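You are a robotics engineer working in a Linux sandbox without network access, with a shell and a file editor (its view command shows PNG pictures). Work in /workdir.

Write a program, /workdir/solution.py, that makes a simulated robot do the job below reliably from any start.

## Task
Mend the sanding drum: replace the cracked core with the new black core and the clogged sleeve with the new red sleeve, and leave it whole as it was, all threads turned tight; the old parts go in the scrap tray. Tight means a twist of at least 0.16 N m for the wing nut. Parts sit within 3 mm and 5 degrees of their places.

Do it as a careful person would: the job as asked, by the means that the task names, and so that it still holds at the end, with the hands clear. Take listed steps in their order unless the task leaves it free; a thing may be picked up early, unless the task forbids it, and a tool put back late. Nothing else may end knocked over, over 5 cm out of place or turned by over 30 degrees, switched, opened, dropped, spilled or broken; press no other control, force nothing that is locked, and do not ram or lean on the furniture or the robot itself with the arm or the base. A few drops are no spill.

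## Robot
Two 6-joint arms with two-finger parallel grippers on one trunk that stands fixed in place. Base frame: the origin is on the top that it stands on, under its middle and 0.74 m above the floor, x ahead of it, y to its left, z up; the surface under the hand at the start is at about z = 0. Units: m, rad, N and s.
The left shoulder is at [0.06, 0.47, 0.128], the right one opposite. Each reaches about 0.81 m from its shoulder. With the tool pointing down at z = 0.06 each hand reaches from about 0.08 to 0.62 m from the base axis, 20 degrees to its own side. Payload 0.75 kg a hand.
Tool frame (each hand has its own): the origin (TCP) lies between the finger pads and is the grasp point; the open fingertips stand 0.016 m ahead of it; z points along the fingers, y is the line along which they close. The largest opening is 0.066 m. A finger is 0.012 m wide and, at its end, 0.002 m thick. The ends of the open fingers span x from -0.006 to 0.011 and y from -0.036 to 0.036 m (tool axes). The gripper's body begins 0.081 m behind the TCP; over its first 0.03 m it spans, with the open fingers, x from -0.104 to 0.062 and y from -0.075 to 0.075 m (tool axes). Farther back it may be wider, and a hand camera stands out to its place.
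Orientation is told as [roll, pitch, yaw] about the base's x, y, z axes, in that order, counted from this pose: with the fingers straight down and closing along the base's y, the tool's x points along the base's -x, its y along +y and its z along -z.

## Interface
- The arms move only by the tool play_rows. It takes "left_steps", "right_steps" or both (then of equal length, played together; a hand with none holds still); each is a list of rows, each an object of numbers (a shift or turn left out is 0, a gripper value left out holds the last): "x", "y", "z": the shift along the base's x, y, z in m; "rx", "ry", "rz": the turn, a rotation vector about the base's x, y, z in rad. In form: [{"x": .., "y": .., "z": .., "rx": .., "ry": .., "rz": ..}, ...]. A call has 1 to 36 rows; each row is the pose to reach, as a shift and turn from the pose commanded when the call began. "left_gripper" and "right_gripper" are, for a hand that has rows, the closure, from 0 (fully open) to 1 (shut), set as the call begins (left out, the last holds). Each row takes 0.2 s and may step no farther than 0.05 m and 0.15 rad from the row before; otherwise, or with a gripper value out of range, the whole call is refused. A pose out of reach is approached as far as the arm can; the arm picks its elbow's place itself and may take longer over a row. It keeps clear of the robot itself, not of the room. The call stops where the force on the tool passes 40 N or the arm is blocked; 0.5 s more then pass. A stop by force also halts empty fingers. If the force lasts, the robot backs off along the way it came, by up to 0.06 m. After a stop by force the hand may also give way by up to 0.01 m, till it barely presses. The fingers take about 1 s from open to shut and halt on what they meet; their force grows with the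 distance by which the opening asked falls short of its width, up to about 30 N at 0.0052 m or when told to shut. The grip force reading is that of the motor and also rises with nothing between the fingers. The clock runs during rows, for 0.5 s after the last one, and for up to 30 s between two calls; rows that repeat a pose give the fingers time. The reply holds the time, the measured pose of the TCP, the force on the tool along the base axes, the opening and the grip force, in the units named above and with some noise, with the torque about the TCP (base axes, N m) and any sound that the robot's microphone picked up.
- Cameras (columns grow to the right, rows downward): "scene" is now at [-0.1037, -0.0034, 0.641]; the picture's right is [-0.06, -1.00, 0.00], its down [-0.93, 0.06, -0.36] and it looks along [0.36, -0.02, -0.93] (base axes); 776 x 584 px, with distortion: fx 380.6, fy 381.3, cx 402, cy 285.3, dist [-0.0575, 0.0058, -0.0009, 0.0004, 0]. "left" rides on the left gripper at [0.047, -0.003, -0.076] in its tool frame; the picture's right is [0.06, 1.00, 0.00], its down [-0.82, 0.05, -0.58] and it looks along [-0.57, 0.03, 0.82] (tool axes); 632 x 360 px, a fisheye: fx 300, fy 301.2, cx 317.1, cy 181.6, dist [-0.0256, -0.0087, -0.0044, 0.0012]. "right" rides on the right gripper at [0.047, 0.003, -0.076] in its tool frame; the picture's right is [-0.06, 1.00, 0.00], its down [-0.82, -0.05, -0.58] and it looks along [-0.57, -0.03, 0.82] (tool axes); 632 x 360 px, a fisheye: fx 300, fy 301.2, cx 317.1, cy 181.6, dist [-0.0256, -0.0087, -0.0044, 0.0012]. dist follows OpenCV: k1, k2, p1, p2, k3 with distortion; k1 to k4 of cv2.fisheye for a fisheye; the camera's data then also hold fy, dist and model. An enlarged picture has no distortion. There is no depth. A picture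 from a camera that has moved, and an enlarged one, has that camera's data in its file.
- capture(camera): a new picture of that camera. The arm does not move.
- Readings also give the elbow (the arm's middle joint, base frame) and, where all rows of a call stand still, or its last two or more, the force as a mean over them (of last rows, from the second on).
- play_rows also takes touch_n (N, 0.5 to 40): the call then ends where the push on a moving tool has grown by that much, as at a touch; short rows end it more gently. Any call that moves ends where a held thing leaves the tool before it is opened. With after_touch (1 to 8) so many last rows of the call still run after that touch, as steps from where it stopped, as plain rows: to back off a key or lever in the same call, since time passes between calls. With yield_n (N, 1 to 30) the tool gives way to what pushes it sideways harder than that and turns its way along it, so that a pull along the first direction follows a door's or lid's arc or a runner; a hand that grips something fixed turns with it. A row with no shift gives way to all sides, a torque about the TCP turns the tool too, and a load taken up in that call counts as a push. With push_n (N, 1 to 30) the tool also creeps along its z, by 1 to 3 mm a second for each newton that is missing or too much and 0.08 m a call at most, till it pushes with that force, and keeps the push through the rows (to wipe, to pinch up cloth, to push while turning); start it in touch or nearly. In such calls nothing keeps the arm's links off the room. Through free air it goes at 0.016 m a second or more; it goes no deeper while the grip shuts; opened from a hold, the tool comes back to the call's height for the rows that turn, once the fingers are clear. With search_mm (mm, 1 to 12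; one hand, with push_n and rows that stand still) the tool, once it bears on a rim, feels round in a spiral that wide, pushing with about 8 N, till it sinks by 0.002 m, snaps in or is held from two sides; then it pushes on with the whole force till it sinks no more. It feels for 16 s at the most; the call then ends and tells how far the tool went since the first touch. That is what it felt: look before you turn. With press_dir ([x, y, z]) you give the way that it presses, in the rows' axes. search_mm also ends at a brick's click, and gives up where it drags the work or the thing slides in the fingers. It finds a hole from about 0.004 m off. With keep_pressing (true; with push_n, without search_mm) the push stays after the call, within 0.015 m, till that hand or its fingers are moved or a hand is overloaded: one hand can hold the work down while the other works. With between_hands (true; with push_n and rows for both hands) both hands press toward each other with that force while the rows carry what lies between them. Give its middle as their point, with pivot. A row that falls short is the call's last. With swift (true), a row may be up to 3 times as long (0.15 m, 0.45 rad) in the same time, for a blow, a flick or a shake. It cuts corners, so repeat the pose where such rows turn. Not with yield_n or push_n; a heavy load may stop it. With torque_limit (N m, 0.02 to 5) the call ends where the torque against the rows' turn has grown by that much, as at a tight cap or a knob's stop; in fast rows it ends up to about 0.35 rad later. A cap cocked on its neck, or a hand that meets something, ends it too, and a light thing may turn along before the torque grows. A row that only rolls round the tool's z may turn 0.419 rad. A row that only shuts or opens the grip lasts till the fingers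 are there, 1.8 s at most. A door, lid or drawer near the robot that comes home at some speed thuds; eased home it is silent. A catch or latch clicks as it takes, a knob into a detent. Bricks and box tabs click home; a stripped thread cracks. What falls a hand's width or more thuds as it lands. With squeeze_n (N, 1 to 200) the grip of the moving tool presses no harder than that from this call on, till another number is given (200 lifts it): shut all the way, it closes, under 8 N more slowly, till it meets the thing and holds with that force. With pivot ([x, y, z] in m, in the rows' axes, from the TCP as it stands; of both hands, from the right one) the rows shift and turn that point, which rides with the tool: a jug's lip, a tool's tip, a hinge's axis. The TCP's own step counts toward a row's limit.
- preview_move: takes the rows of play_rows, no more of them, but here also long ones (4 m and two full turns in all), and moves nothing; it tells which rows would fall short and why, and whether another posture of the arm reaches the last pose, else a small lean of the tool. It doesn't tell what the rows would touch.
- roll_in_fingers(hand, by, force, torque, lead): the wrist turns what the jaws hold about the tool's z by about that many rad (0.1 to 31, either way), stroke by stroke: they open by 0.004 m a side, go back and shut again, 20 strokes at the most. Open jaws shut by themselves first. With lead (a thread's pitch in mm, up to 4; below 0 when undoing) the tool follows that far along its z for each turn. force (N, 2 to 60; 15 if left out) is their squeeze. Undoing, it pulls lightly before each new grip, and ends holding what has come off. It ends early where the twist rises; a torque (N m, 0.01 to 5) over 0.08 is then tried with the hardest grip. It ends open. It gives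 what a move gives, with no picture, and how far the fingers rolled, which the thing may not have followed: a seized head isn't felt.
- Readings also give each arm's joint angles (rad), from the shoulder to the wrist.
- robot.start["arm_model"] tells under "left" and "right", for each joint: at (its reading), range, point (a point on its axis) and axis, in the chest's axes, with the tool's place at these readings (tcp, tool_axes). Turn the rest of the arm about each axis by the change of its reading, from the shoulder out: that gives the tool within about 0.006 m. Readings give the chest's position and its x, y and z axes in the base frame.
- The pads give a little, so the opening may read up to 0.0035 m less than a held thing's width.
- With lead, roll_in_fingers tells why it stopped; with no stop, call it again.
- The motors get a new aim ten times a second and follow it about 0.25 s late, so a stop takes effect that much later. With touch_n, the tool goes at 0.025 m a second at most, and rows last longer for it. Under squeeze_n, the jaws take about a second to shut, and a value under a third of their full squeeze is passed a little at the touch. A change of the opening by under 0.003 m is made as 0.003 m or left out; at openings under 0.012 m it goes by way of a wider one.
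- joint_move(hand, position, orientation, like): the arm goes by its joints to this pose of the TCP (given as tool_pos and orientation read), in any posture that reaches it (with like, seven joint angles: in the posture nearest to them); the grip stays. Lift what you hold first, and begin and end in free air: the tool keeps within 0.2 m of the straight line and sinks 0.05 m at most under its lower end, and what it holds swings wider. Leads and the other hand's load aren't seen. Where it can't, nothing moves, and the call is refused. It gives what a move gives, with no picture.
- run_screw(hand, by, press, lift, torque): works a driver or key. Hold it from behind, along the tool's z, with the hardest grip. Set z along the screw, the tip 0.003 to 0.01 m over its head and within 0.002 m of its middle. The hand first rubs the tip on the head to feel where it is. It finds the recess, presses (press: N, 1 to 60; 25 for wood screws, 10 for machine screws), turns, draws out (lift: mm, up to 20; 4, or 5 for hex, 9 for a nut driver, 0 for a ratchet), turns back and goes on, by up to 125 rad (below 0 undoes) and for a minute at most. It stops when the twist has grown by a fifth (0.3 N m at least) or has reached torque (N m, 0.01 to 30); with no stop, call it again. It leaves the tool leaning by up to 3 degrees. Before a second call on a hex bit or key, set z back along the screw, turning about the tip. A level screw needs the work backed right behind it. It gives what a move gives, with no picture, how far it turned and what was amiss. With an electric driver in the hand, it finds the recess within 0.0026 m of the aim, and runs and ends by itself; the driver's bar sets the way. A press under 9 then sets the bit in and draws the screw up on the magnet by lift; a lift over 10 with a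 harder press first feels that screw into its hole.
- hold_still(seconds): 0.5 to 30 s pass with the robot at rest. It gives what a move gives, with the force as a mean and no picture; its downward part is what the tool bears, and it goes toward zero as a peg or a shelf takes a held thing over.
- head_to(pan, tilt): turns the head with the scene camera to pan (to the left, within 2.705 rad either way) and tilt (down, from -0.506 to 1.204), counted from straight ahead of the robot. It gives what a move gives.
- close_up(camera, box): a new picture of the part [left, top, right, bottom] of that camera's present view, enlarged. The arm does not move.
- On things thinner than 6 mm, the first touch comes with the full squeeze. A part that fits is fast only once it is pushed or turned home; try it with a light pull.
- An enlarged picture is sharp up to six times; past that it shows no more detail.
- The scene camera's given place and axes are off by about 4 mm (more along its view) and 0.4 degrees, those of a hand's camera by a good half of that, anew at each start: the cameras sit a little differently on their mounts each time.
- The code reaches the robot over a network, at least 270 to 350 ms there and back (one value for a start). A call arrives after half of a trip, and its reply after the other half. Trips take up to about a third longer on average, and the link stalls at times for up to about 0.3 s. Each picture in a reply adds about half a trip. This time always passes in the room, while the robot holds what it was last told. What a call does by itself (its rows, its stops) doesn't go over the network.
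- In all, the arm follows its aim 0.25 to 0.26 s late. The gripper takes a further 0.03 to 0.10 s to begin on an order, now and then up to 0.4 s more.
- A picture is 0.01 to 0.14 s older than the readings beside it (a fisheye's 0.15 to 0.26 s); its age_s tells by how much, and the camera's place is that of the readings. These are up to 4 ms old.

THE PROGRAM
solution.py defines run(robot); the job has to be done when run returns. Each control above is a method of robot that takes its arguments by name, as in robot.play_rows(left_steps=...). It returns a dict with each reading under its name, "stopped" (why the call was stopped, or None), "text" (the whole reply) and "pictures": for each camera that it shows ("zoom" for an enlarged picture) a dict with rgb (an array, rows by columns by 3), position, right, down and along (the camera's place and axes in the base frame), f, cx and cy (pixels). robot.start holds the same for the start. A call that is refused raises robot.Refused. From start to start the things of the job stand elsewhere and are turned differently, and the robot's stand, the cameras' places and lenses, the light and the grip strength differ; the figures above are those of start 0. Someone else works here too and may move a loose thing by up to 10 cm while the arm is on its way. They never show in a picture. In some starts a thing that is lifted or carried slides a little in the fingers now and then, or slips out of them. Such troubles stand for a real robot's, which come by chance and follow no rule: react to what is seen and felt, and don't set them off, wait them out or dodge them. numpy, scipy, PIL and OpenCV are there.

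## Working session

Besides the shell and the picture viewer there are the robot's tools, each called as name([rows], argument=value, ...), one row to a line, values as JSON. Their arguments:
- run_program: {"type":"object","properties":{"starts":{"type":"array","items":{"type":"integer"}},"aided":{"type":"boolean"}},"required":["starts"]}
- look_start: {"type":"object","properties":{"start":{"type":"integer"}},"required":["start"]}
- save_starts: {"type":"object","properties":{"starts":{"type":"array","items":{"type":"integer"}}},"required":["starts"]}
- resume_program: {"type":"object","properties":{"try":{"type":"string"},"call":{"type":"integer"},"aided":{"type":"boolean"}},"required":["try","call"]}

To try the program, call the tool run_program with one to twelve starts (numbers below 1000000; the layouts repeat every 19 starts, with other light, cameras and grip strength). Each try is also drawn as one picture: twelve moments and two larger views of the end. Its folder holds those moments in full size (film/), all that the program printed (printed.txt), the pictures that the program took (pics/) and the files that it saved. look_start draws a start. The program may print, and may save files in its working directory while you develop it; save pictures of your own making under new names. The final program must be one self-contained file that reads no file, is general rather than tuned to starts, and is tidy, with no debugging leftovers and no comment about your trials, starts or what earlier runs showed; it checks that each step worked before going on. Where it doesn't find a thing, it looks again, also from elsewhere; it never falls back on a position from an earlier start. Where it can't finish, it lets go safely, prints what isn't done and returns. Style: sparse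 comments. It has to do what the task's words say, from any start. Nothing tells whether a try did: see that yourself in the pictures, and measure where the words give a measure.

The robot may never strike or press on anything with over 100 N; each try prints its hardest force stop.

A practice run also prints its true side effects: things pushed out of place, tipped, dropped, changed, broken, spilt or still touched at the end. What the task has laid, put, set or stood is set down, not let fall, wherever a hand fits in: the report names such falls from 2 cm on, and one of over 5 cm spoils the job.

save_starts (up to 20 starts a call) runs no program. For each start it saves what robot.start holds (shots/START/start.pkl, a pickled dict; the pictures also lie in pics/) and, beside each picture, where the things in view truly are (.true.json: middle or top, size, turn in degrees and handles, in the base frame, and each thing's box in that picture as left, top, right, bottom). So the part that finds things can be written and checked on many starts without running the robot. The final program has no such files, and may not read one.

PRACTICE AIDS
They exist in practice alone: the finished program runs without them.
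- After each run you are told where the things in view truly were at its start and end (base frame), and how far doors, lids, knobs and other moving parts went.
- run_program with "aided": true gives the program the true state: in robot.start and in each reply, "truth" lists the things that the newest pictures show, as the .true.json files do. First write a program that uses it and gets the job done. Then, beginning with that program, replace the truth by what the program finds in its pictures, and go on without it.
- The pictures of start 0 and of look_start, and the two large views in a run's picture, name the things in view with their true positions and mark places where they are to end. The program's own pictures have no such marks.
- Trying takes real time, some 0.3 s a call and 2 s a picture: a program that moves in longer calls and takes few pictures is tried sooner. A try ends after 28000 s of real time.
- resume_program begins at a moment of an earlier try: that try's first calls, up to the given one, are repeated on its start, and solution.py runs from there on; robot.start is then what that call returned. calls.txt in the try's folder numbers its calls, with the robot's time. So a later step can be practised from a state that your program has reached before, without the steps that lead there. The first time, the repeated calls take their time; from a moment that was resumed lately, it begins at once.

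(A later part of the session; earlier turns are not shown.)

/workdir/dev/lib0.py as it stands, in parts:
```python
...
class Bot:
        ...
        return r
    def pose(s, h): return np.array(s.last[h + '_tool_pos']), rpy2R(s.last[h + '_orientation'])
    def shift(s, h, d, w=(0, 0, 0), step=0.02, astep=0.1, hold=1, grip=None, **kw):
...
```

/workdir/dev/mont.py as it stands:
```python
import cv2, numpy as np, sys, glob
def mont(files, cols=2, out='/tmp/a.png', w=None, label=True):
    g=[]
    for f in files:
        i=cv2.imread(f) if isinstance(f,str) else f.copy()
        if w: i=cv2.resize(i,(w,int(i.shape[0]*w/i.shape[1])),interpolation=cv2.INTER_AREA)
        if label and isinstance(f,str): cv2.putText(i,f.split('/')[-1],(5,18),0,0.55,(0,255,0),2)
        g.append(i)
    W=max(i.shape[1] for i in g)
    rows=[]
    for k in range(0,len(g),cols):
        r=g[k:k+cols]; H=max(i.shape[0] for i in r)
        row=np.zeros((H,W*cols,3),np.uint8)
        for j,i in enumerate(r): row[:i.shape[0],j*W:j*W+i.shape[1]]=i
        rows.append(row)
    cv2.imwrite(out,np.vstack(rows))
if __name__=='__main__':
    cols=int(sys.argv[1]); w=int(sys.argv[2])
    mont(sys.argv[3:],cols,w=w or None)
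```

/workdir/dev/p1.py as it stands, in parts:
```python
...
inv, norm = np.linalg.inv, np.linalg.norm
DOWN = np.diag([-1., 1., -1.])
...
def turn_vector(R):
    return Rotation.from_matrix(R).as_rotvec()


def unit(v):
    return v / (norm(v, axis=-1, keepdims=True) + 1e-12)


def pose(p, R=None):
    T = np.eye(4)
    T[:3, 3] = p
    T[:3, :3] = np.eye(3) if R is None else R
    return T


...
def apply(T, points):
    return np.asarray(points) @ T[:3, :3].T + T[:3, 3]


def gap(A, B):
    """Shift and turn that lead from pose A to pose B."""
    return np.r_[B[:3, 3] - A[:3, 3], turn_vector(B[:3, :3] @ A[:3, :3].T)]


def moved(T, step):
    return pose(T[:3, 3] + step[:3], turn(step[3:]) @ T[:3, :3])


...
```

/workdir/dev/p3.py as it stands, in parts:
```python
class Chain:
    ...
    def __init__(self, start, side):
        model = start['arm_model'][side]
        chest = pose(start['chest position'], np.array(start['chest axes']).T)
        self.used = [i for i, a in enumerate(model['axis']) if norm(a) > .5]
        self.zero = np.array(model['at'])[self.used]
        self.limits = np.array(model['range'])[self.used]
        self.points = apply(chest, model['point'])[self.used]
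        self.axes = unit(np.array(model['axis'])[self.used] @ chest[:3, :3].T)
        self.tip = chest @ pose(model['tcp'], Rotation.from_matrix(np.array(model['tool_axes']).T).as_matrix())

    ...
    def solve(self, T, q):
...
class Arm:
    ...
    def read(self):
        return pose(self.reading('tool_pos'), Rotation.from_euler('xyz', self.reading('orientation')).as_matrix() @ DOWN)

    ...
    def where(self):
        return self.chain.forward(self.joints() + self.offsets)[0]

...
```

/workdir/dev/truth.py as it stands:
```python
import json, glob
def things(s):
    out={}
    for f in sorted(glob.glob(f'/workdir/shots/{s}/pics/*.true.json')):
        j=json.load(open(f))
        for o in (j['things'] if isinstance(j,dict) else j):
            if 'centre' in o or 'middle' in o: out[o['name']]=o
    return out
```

```bash
cd /workdir; python3 dev/mont.py 3 620 shots/0/pics/000_scene.png shots/3/pics/000_scene.png shots/6/pics/000_scene.png shots/9/pics/000_scene.png shots/15/pics/000_scene.png shots/11/pics/000_scene.png; cp /tmp/a.png /tmp/b.png; cat shots/0/pics/000_scene.true.json | head -60; ls runs/010_start0/pics runs/013_start0/pics runs/014_start0/pics runs/005_start0/pics runs/012_start7/pics | grep -v json | tr '\n' ' '
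```

```text
{"time_s": 0.0, "things": [{"name": "guide wheel", "centre": [0.2, -0.01, 0.068], "size": [0.053, 0.053, 0.012], "yaw": -90.0, "tilt": 0, "foot_top_z": [0.062, 0.074], "box": [377, 240, 409, 257]}, {"name": "black core", "centre": [0.18, 0.303, 0.025], "size": [0.046, 0.046, 0.05], "yaw": 166.0, "tilt": 0, "foot_top_z": [0.0, 0.05], "box": [200, 256, 237, 290]}, {"name": "red sleeve", "centre": [0.007, 0.253, 0.025], "size": [0.052, 0.052, 0.049], "yaw": -158.0, "tilt": 0, "foot_top_z": [0.0, 0.049], "box": [215, 351, 259, 388]}, {"name": "clamp washer", "centre": [0.2, -0.01, 0.13], "size": [0.051, 0.051, 0.012], "yaw": -90.0, "tilt": 0, "foot_top_z": [0.124, 0.136], "box": [376, 207, 409, 240]}, {"name": "wing nut", "centre": [0.2, -0.01, 0.149], "size": [0.048, 0.023, 0.024], "yaw": -90.0, "tilt": 0, "foot_top_z": [0.136, 0.161], "box": [375, 211, 409, 227]}, {"name": "cracked core", "centre": [0.2, -0.01, 0.099], "size": [0.046, 0.046, 0.05], "yaw": -90.0, "tilt": 0, "foot_top_z": [0.074, 0.124]}, {"name": "clogged sleeve", "centre": [0.2, -0.01, 0.099], "size": [0.052, 0.052, 0.049], "yaw": -90.0, "tilt": 0, "foot_top_z": [0.074, 0.123], "box": [376, 228, 409, 254]}, {"name": "scrap tray", "top": [0.161, -0.278, 0.004], "size": [0.16, 0.12], "yaw": -99.0}, {"name": "oil can", "centre": [0.53, 0.52, 0.093], "size": [0.186, 0.078, 0.186], "yaw": -60.0, "tilt": 0, "foot_top_z": [0.0, 0.186], "handles": [[0.575, 0.441, 0.06]], "box": [34, 67, 180, 148]}, {"name": "scrap tray", "centre": [0.161, -0.278, 0.018], "size": [0.17, 0.13, 0.035], "yaw": -99.0, "tilt": 0, "foot_top_z": [0.0, 0.035], "box": [495, 227, 597, 307]}]}runs/005_start0/pics: 000_left.png 000_right.png 000_scene.png 010_zoom.png 017_zoom.png 024_zoom.png 031_zoom.png 039_zoom.png 046_zoom.png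 053_zoom.png 060_zoom.png 068_zoom.png 075_zoom.png 082_zoom.png 089_zoom.png 093_zoom.png 096_zoom.png 100_zoom.png 104_zoom.png 107_zoom.png 111_zoom.png 114_zoom.png 118_zoom.png 121_zoom.png 125_zoom.png 130_zoom.png 133_zoom.png 137_zoom.png  runs/010_start0/pics: 093_zoom.png 098_zoom.png 103_zoom.png 105_zoom.png 114_zoom.png 117_zoom.png 123_zoom.png 125_zoom.png 134_zoom.png 136_zoom.png 139_zoom.png  runs/012_start7/pics: 000_left.png 000_right.png 000_scene.png 007_zoom.png 012_zoom.png  runs/013_start0/pics: 141_zoom.png 143_zoom.png 145_zoom.png 150_zoom.png 154_zoom.png 157_zoom.png 163_zoom.png 167_zoom.png 169_zoom.png 174_zoom.png 179_zoom.png 182_zoom.png 184_zoom.png 187_zoom.png 189_zoom.png 198_zoom.png 206_zoom.png 208_zoom.png 210_zoom.png 213_zoom.png  runs/014_start0/pics: 220_zoom.png 223_zoom.png 228_zoom.png 253_zoom.png 256_zoom.png 260_zoom.png 267_zoom.png 270_zoom.png 291_zoom.png 294_zoom.png 296_zoom.png 303_zoom.png 310_zoom.png 
```

View /tmp/b.png

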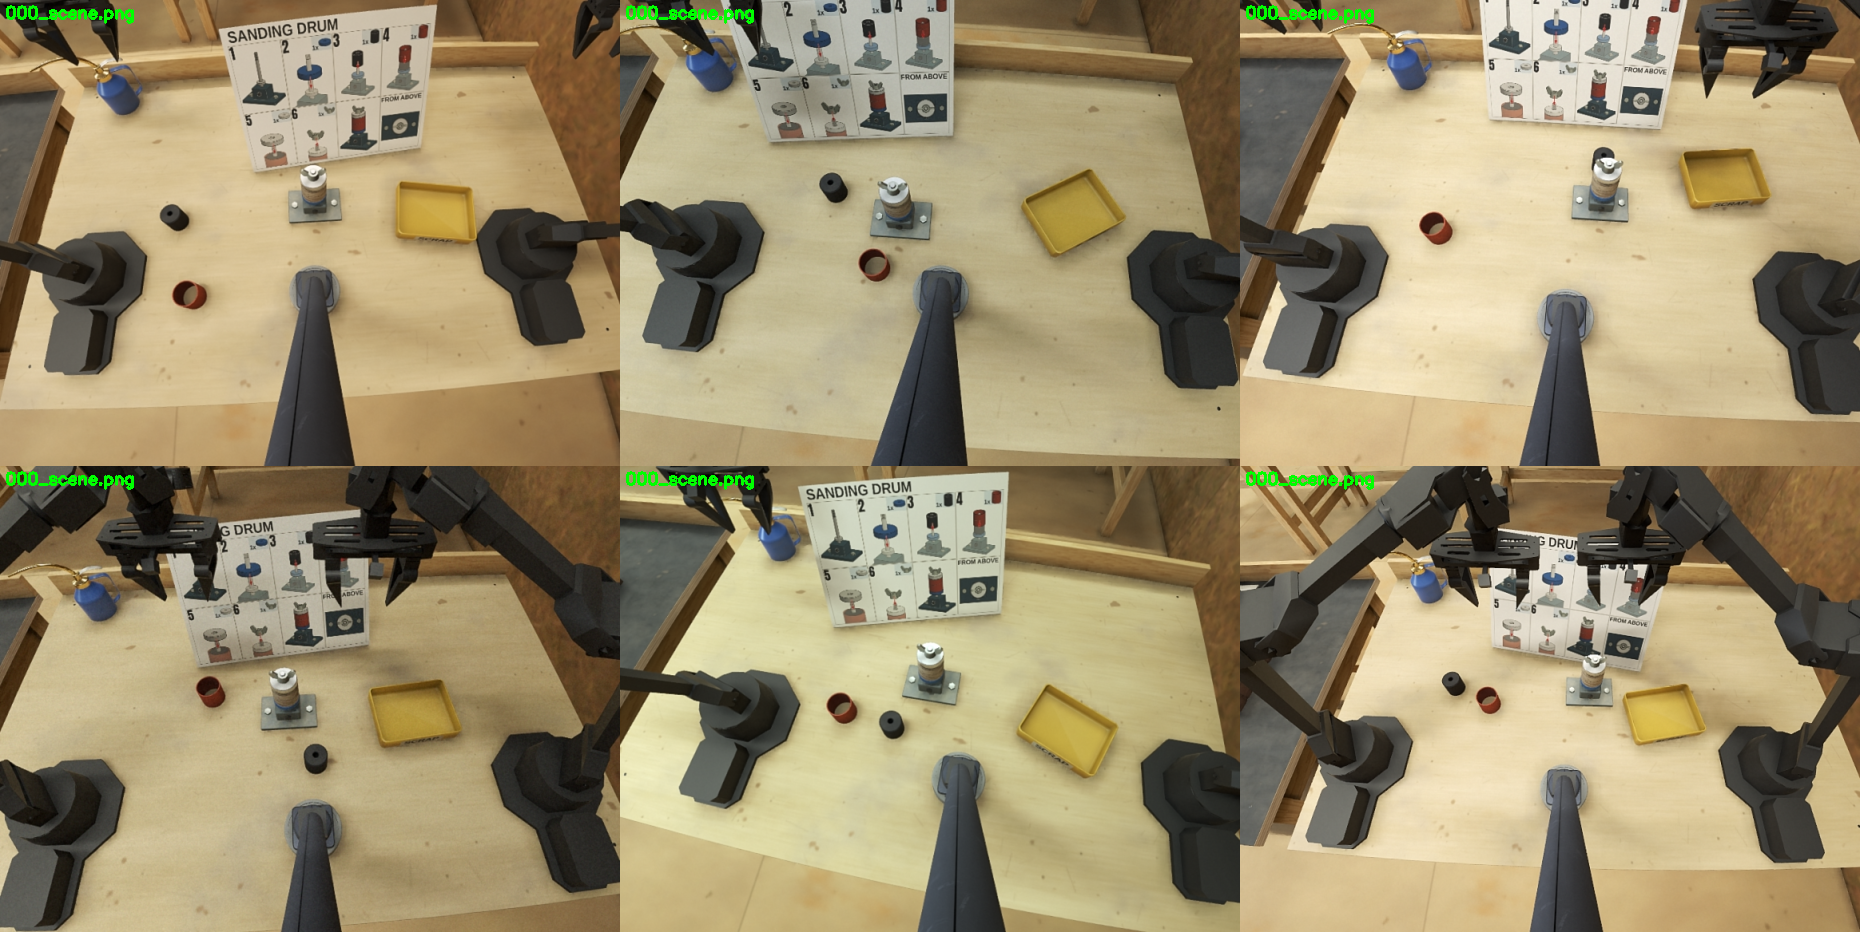

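```bash
cd /workdir/runs; python3 ../dev/mont.py 4 470 010_start0/pics/{093,098,103,105,117,123,125,139}_zoom.png 013_start0/pics/{150,157,163,167}_zoom.png; cp /tmp/a.png /tmp/b.png;  python3 ../dev/mont.py 4 470 013_start0/pics/{169,174,179,187,189,213}_zoom.png 014_start0/pics/{220,228,256,267,291,303}_zoom.png
```

```text
(no output)
```

View /tmp/b.png

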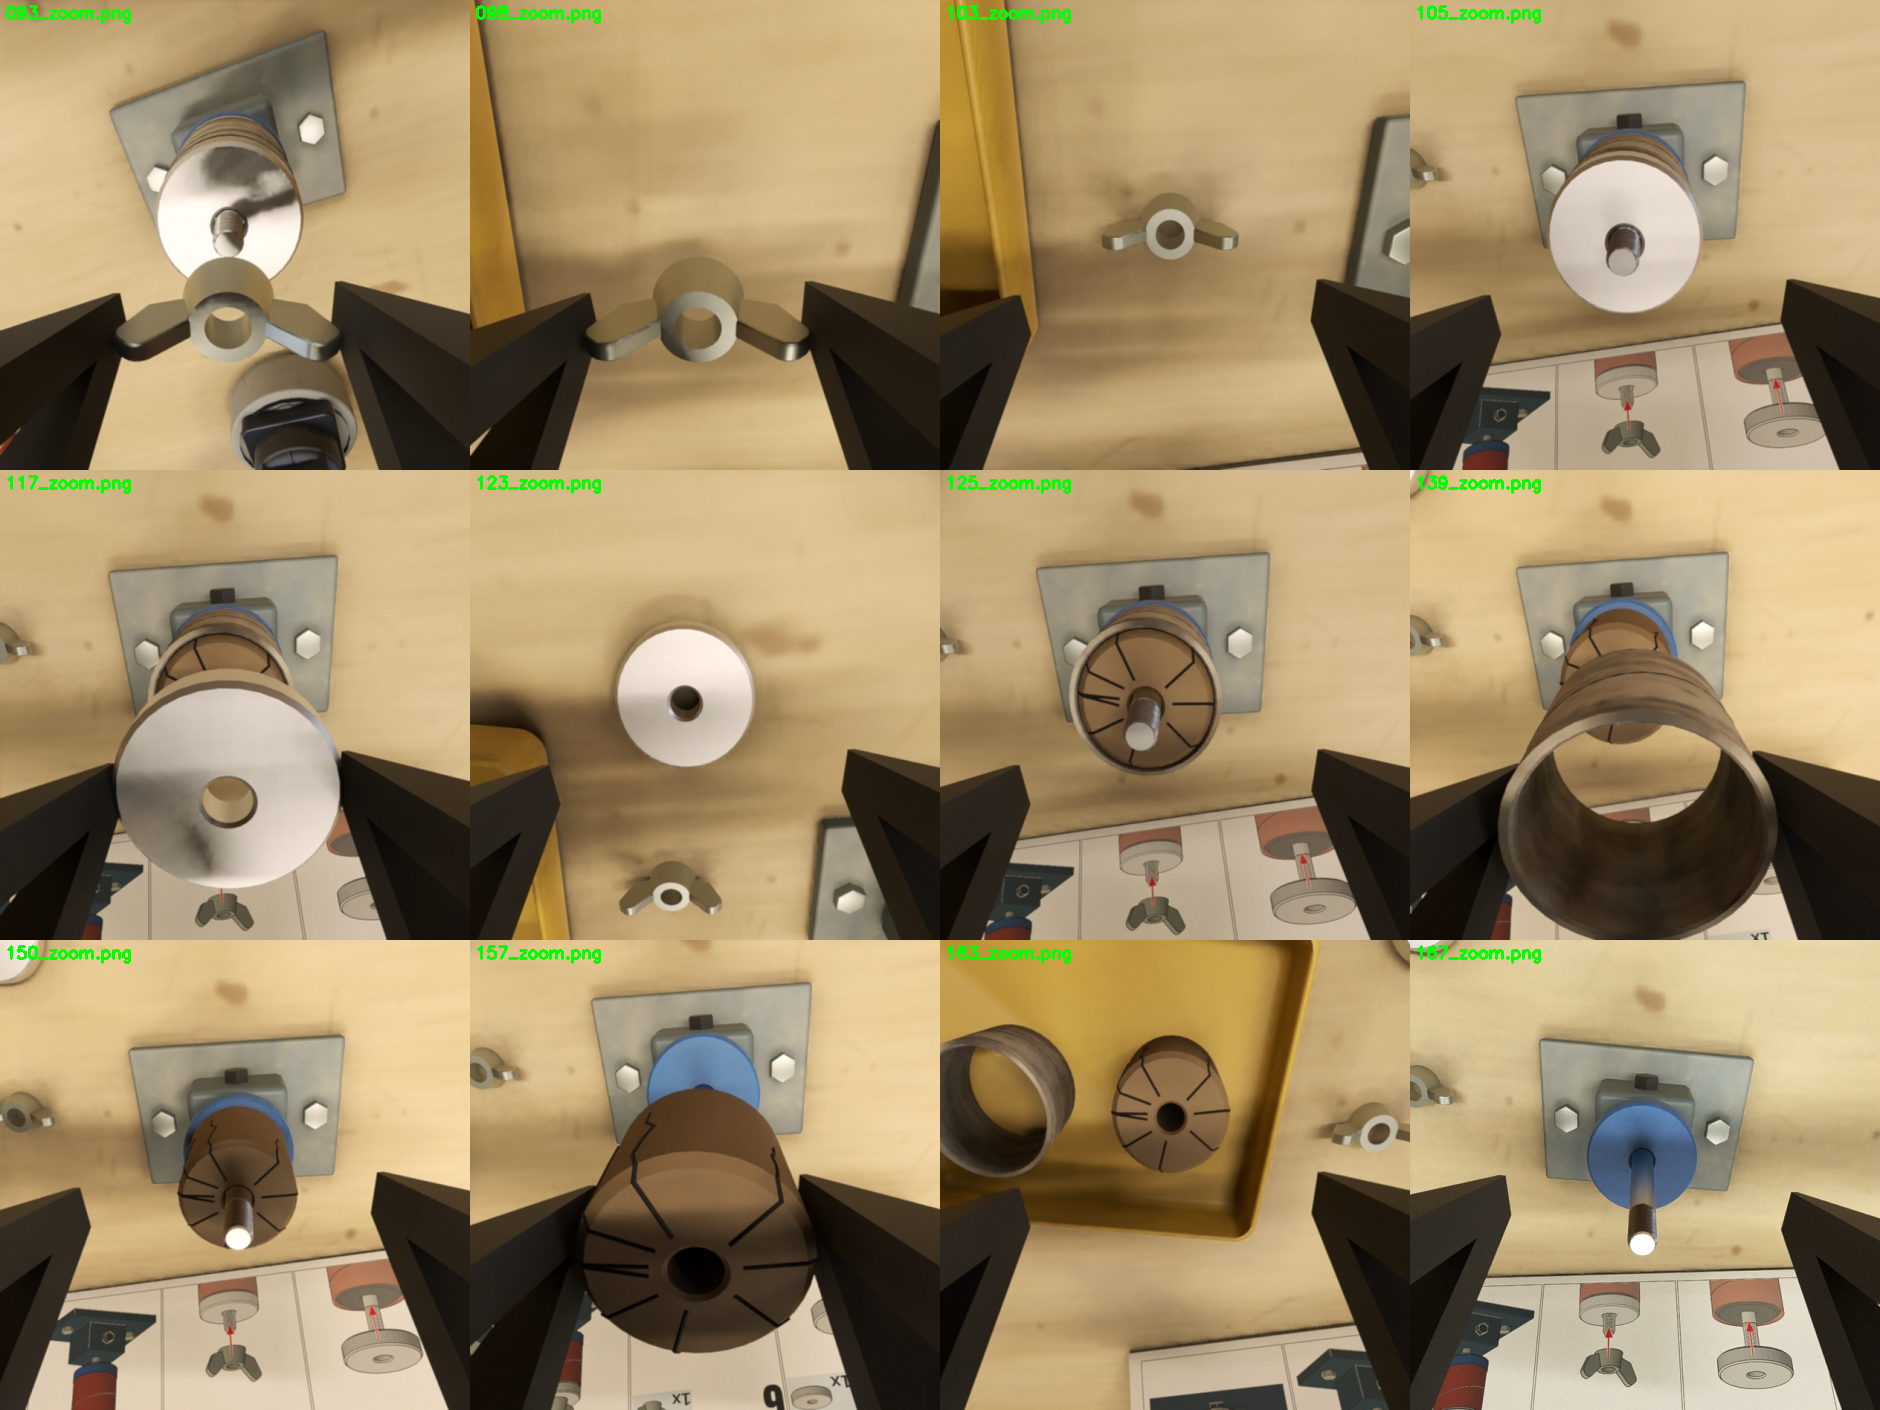

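View /tmp/a.png

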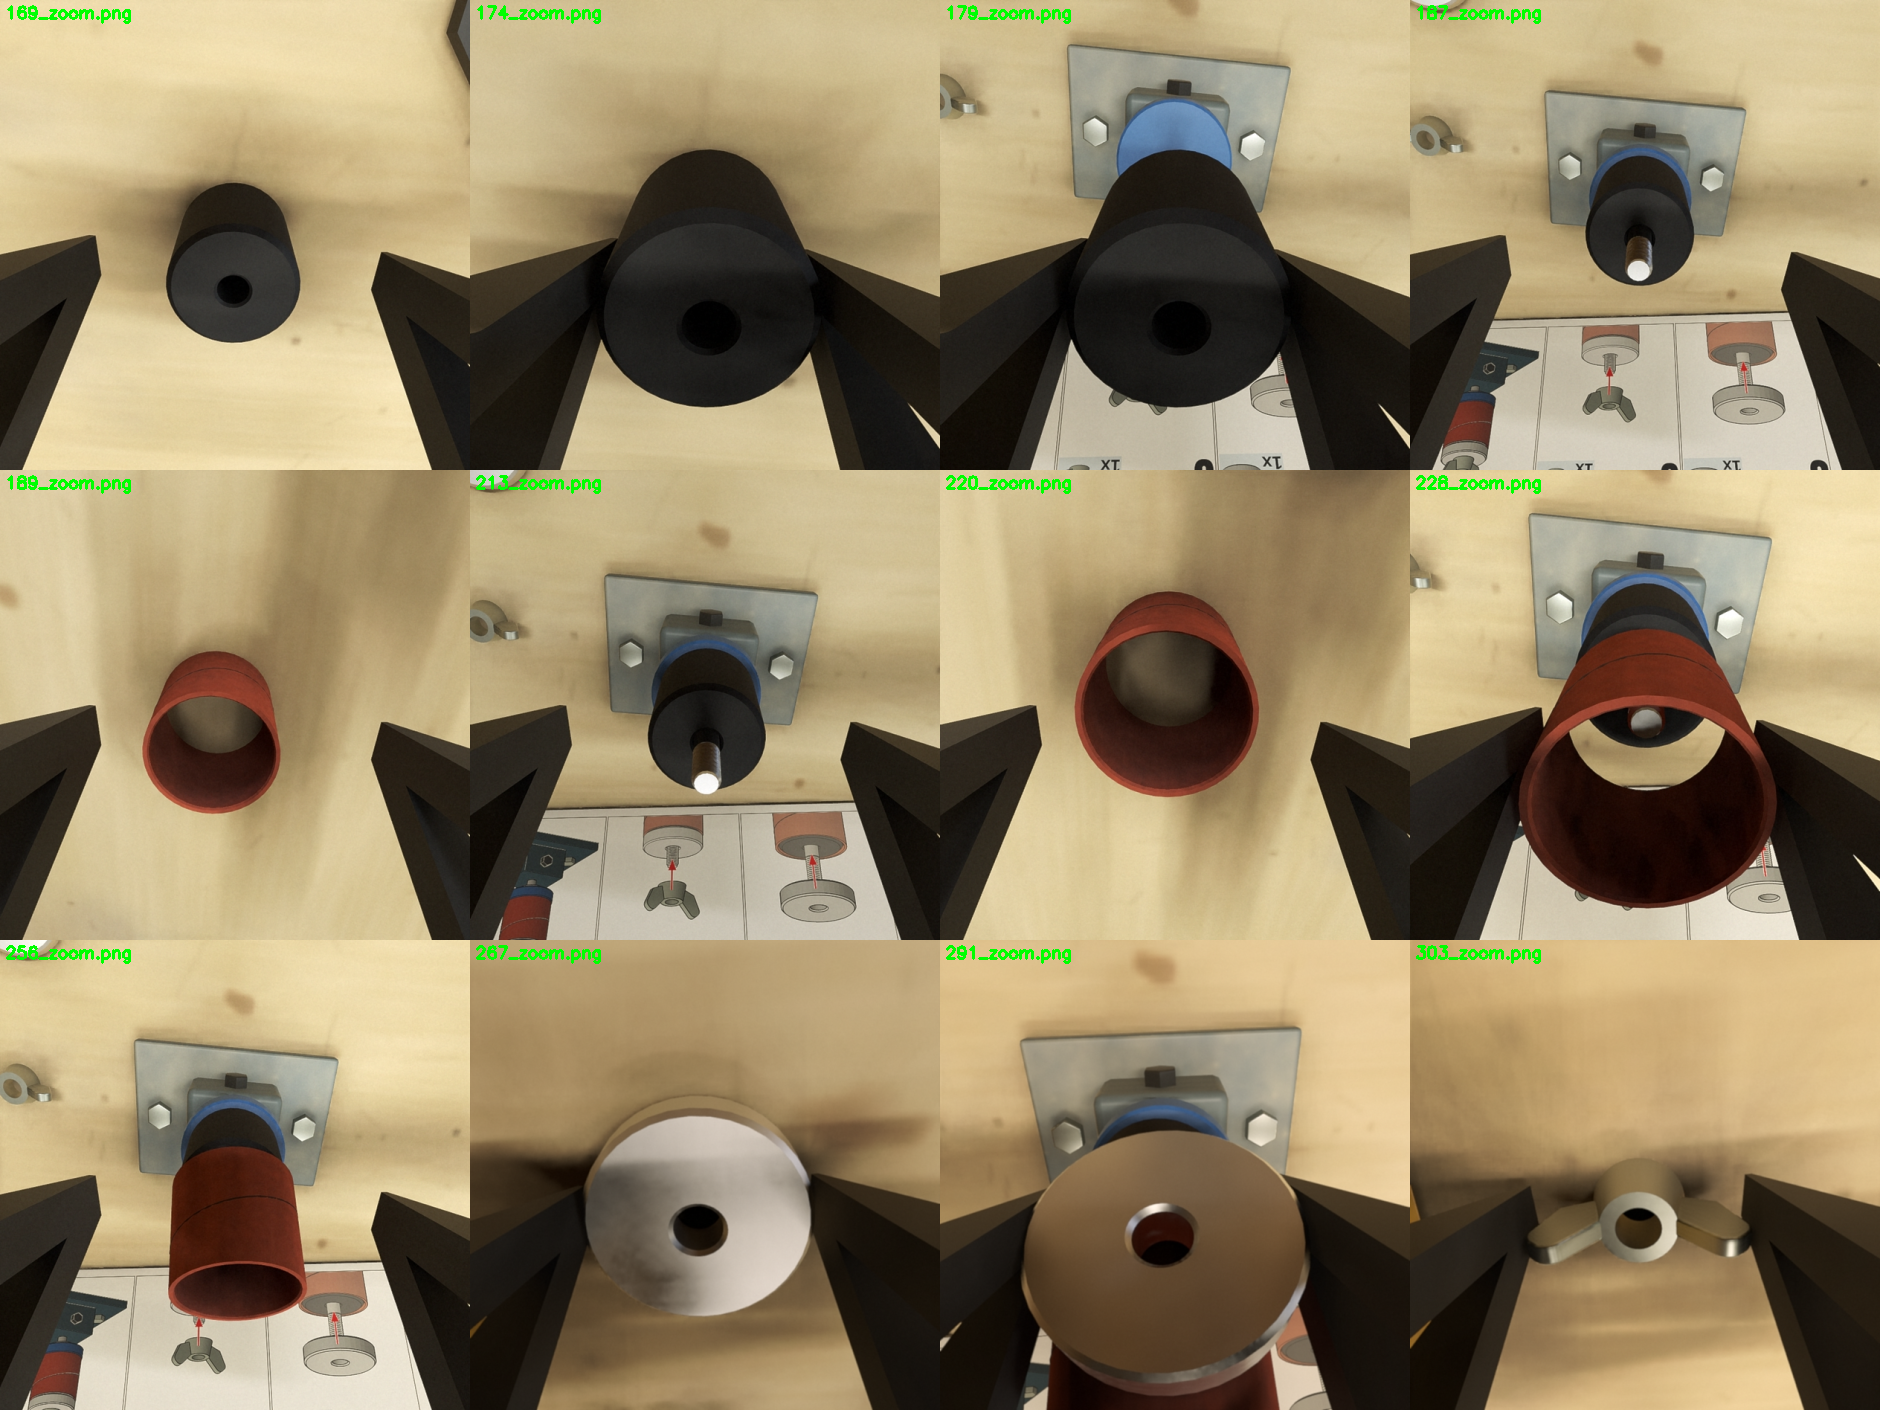

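```bash
cd /workdir/dev; cat > p2.py <<'EOF'
COOL, DARK, BRIGHT, RED, YELLOW, ANY, HIDES = range(7)


def rings(*profile):
    """Points of a turned body, from pairs of radius and height in mm."""
    a = np.linspace(0, 2 * np.pi, 72, endpoint=False)
    return np.vstack([np.c_[r * np.cos(a), r * np.sin(a), np.full(72, z)] for r, z in profile]) / 1000


def slab(length, width, corner, *profile):
    """Points of a rounded rectangle, from pairs of inset and height in mm."""
    points = rings(*[(corner - inset, z) for inset, z in profile])
    return points + np.sign(points) * [length / 2 - corner, width / 2 - corner, 0] / 1000


def wing(side):
    edge = (9, 3), (13, 5), (22.5, 15), (24, 19.5), (23, 23), (20.5, 24.3), (16.5, 22.5), (9, 15)
    return np.array([[x, side * r, z] for r, z in edge for x in (-2.5, 2.5)]) / 1000


def fingers(width):
    corners = np.array([[5.1, 0, 16], [-5.1, 0, 16], [5.1, 2, 16], [-5.1, 2, 16],
                        [13, 0, -44], [-13, 0, -44], [13, 30, -44], [-13, 30, -44]]) / 1000
    return [((corners + [0, width / 2, 0]) * [1, side, 1], DARK, 1) for side in (-1, 1)]


# A shape is a list of convex pieces, nearest first: points, look of the edge, group for the coarse search.
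CORE = rings((21, 0), (23, 2), (23, 48), (21, 50))
SLEEVE = rings((25.5, 0), (26, .5), (26, 48.5), (25.5, 49))
SHAPES = {
    'wing nut': [(rings((5.25, 15.5)), ANY, 1), (wing(1), ANY, 1), (wing(-1), ANY, 1), (rings((9, 15.5)), ANY, 1),
                 (rings((11.25, 0), (9, 15.5)), ANY, 1)],
    'washer': [(rings((24.25, 12)), ANY, 1), (rings((24.25, 0), (25.5, 1.25), (25.5, 10.75), (24.25, 12)), HIDES, 0)],
    'clogged sleeve': [(rings((23.7, 49)), ANY, 1), (SLEEVE, ANY, 1)],
    'red sleeve': [(rings((23.7, 49)), ANY, 0), (SLEEVE, RED, 1)],
    'cracked core': [(CORE, ANY, 1)],
    'black core': [(CORE, DARK, 1)],
    'tray': [(slab(170, 130, 12, (3, 0), (0, 35)), YELLOW, 1)]}
SEATS = {'wing nut': .136, 'washer': .124, 'clogged sleeve': .074, 'red sleeve': .074, 'cracked core': .074,
         'black core': .074}
TIP = .154


def stand_shape(stack):
    """The stand with these parts on it, lowest first."""
    top = 1000 * max([.074] + [SEATS[name] + SHAPES[name][-1][0][:, 2].max() for name in stack])
    pieces = [] if 'wing nut' in stack else [(rings((3.75, 154)), ANY, 0), (rings((3.75, 154), (5, 152.7), (5, top)), HIDES, 0)]
    shown = [name for name in stack if name != 'wing nut'][-1:]
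    for name in reversed(stack):
        pieces += [(points + [0, 0, SEATS[name]], cue if name in shown else HIDES, 2 * group)
                   for points, cue, group in SHAPES[name]]
    return pieces + [(rings((26, 62), (26.5, 62.7), (26.5, 73.3), (26, 74)), COOL, 0 if stack else 2),
                     (slab(54, 54, 4, (0, 8), (0, 48)), HIDES, 0),
                     (slab(80, 120, 1.5, (.7, 0), (0, 1), (0, 7), (.7, 8)), COOL, 1)]


def sample(image, spots):
    flat = spots.astype(np.float32).reshape(len(spots), -1, 2)
    return cv2.remap(image, flat, None, cv2.INTER_LINEAR, borderMode=cv2.BORDER_REPLICATE).reshape(*spots.shape[:-1], -1)


class Shot:
    """A picture, and the fitting of shapes to its edges."""

    def __init__(self, picture, correction=np.eye(4)):
        axes = Rotation.from_matrix(np.array([picture[k] for k in ('right', 'down', 'along')]).T).as_matrix()
        self.T = correction @ pose(picture['position'], axes)
        self.K = np.array([[picture['f'], 0, picture['cx']], [0, picture.get('fy', picture['f']), picture['cy']], [0, 0, 1]])
        rgb = cv2.undistort(picture['rgb'], self.K, np.array(picture.get('dist', np.zeros(5)), float))
        self.image = cv2.GaussianBlur(rgb.astype(np.float32), (0, 0), .7)
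        r, g, b = np.log(cv2.GaussianBlur(self.image, (0, 0), .8) + 12).transpose(2, 0, 1)
        light = (r + g + b) / 3
        self.cues = np.stack([4 * (b - r), -1.5 * light, 4 * light, 3 * (r - g), 3 * (g - b), 5 * light])
        self.covers = []

    def project(self, points):
        local = (points - self.T[:3, 3]) @ self.T[:3, :3]
        return local[..., :2] / np.maximum(local[..., 2:], 1e-3) * self.K.diagonal()[:2] + self.K[:2, 2]

    def hull(self, points):
        points = points[cv2.convexHull(self.project(points).astype(np.float32), returnPoints=False)[:, 0]]
        points = np.vstack([points, points[:1]])
        spots = self.project(points)
        return points, spots, unit(np.diff(spots, axis=0))[:, ::-1] * [1, -1]

    def cover(self, shape, T):
        self.covers += [self.hull(apply(T, piece[0])) for piece in shape]

    def shows(self, spots, covers, margin=3):
        seen = ((spots > 5) & (spots < np.array(self.image.shape[1::-1]) - 6)).all(-1)
        for _, corners, normals in covers:
            seen &= (spots @ normals.T - (corners[:-1] * normals).sum(1)).max(-1) > margin
        return seen

    def outline(self, shape, T):
        """Points on the visible edges, with their outward normals in the picture, cues and groups."""
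        covers, found = list(self.covers), []
        for points, cue, group in shape:
            corners, spots, normals = hull = self.hull(apply(T, points))
            run = np.r_[0, np.cumsum(norm(np.diff(spots, axis=0), axis=1))]
            at = np.linspace(0, run[-1], int(np.clip(run[-1] / 5, 40, 300)), endpoint=False)
            points = np.c_[[np.interp(at, run, c) for c in corners.T]].T
            keep = self.shows(self.project(points), covers) & (cue != HIDES)
            side = np.searchsorted(run, at[keep], 'right') - 1
            found.append((points[keep], normals[side], np.full(len(side), cue), np.full(len(side), group)))
            covers.append(hull)
        return [np.concatenate(column) for column in zip(*found)]

    def read_cues(self, spots, cues, blur=0):
        values = np.zeros(spots.shape[:-1])
        for cue in set(cues):
            image = cv2.GaussianBlur(self.cues[cue], (0, 0), blur) if blur else self.cues[cue]
            values[cues == cue] = sample(image, spots[cues == cue])[..., 0]
        return values

    def best_shift(self, spots, normals, cues, reach):
        """The shift in the picture that lays these edges best, and its score."""
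        step = max(1.5, reach / 25)
        line = np.arange(-reach, reach + step / 2, step) if reach else np.zeros(1)
        shifts = np.stack(np.meshgrid(line, line), -1).reshape(-1, 2)
        few = slice(None, None, 1 + len(spots) // 120)
        spots, across, cues = spots[few, None] + shifts, (step + 1) * normals[few, None], cues[few]
        along = across[..., ::-1] * [1, -1]
        a, b, c, d = self.read_cues(np.stack([spots - across, spots + across, spots - along, spots + along], 1),
                                    cues, step / 2).transpose(1, 0, 2)
        score = (np.where(cues[:, None] == ANY, abs(a - b), a - b) - abs(c - d)).clip(-.2, .6).mean(0)
        return shifts[score.argmax()], score.max()

    def edges(self, spots, normals, cues, span):
        """How far along its normal each edge lies, and whether one was found."""
        t = np.arange(-span - 4, span + 4.1, .5)
        line = spots[:, None] + t[:, None] * normals[:, None]
        along = normals[:, None, ::-1] * [1.5, -1.5]
        colour = sum(sample(self.image, line + k * along) for k in (-1, 0, 1)) / 3
        slope = norm(colour[:, 2:] - colour[:, :-2], axis=2)[:, 6:-6]
        cue = self.read_cues(line, cues)
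        fits = np.where(cues[:, None] == ANY, 1, (cue[:, :-16] + cue[:, 3:-13] - cue[:, 13:-3] - cue[:, 16:]).clip(0, 2) / 2)
        t, peak = t[8:-8], (slope[:, 1:-1] >= slope[:, :-2]) & (slope[:, 1:-1] >= slope[:, 2:])
        score = np.sqrt(slope[:, 1:-1]) * fits * peak * np.exp(-(t / span) ** 2)
        i, k = np.arange(len(spots)), score.argmax(1)
        a, b, c = slope[i, k], slope[i, k + 1], slope[i, k + 2]
        return t[k] + .25 * (a - c) / np.minimum(a - 2 * b + c, -1e-6), peak[i, k] & (fits[i, k] > .15) & (b > 3)

    def fit(self, shape, guess, spread, reach=0):
        """The pose of a shape near the guess, and the share of its edges that the picture bears out."""
        T, prior = guess, np.diag(1 / np.array(spread) ** 2)
        coarse = [(reach, max(6, reach / 6)), (reach / 4, max(6, reach / 12))] if reach else []
        for reach, span in coarse + [(0, 8), (0, 5), (0, 3), (0, 2), (0, 2)]:
            points, normals, cues, groups = self.outline(shape, T)
            if (groups > 0).sum() < 12:
                return guess, 0.
            spots, shifts = self.project(points), np.zeros((len(points), 2))
            for group in set(groups) - {0} if reach else ():
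                mine = groups == group
                shifts[mine] = self.best_shift(spots[mine], normals[mine], cues[mine], reach)[0]
            offset, found = self.edges(spots + shifts, normals, cues, span)
            found &= (groups > 0) | (not reach)
            axes = guess[:3, :3].T
            motions = [*axes, *[np.cross(axis, points - T[:3, 3]) for axis in axes]]
            J = np.array([((self.project(points + 1e-5 * m) - spots) * normals).sum(1) for m in motions]).T / 1e-5
            back = (gap(T, guess).reshape(2, 3) @ axes.T).ravel()
            miss, offset = offset, offset + (shifts * normals).sum(1)
            for scale in np.geomspace(span, max(.6, span / 4), 5):
                weight = found / (1 + (miss / scale) ** 2) ** 2 / (2 * max(1, span / 3)) ** 2
                x = np.linalg.solve((J.T * weight) @ J + prior, (J.T * weight) @ offset + prior @ back)
                miss = offset - J @ x
            T = moved(T, (x.reshape(2, 3) @ axes).ravel())
        good = found & (abs(miss) < 1.5)
        return T, min(good[groups == group].mean() for group in set(groups) - {0})


EOF
cat > tv.py <<'EOF'
import json, pickle, glob, sys, time
exec(open('/workdir/dev/p1.py').read()); exec(open('/workdir/dev/p2.py').read()); exec(open('/workdir/dev/p3.py').read())
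from mont import mont
from truth import things
np.set_printoptions(precision=4, suppress=True, linewidth=200)
def load(path):
    d = json.load(open(path.replace('.png', '.json'))); d['rgb'] = cv2.imread(path)[:, :, ::-1].copy(); return d
def draw(shot, items, k=1, box=None, thick=14):
    im = cv2.resize(shot.image[:, :, ::-1].clip(0, 255).astype(np.uint8), None, fx=k, fy=k, interpolation=cv2.INTER_CUBIC)
    for shape, T in items:
        P, N, cue, grp = shot.outline(shape, T)
        if not len(P): continue
        U = shot.project(P); t, ok = shot.edges(U, N, cue, 2)
        for u, a, o in zip(U, t, ok):
            cv2.circle(im, tuple(np.round(((u + .5) * k - .5) * 16).astype(int)), thick, (0, 255, 0) if o and abs(a) < 1.5 else (0, 0, 255), -1, cv2.LINE_AA, 4)
    if box: im = im[box[1] * k:box[3] * k, box[0] * k:box[2] * k]
    return im
def readpose(r, side): return pose(r[side + '_tool_pos'], Rotation.from_euler('xyz', r[side + '_orientation']).as_matrix() @ DOWN)
def defish(pic, f=700):
    K = np.array([[pic['f'], 0, pic['cx']], [0, pic['fy'], pic['cy']], [0, 0, 1.]]); K2 = np.array([[f, 0, 450], [0, f, 350], [0, 0, 1.]])
    m = cv2.fisheye.initUndistortRectifyMap(K, np.array(pic['dist']), np.eye(3), K2, (900, 700), cv2.CV_32FC1)
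    return dict(rgb=cv2.remap(pic['rgb'], *m, cv2.INTER_CUBIC), f=f, cx=450, cy=350, **{k: pic[k] for k in ('position', 'right', 'down', 'along')})
def fmt(T): return '%s r%s' % ((T[:3, 3] * 1000).round(1), np.degrees(turn_vector(T[:3, :3])).round(1))
EOF
cat > t1.py <<'EOF'
from tv import *
ims=[]
for s in (0,1,2):
    st=pickle.load(open(f'/workdir/shots/{s}/start.pkl','rb'))
    for side in ('left','right'):
        sh=Shot(defish(st['pictures'][side]), inv(readpose(st,side)))
        T,q=sh.fit(fingers(.066),np.eye(4),[.004]*3+[1e-4]*3,40)
        print(s,side,fmt(T),q, st[side+'_grip_width']); ims.append(draw(sh,[(fingers(.066),T)]))
mont(ims,2)
EOF
python3 t1.py; cat ../runs/010_start0/pics/103_zoom.json
```

```text
0 left [2.  0.3 3.5] r[0. 0. 0.] 0.3586206896551724 0.066
0 right [ 4.8 -0.8  0.1] r[-0.  0.  0.] 0.23985239852398524 0.066
1 left [4.2 1.4 4.7] r[ 0.  0. -0.] 0.410958904109589 0.0659
1 right [ 2.8 -0.7  2.4] r[-0.  0.  0.] 0.3472222222222222 0.0659
2 left [4.5 0.4 1.7] r[0. 0. 0.] 0.2536231884057971 0.066
2 right [ 5.1 -1.2  1.9] r[-0.  0.  0.] 0.3418181818181818 0.066
{"position": [0.1387, -0.1312, 0.1759], "right": [0.1281, 0.9911, 0.0363], "down": [0.8011, -0.125, 0.5853], "along": [0.5846, -0.046, -0.81], "f": 573.8, "cx": 316.1, "cy": 516.7, "age_s": 0.191}
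```

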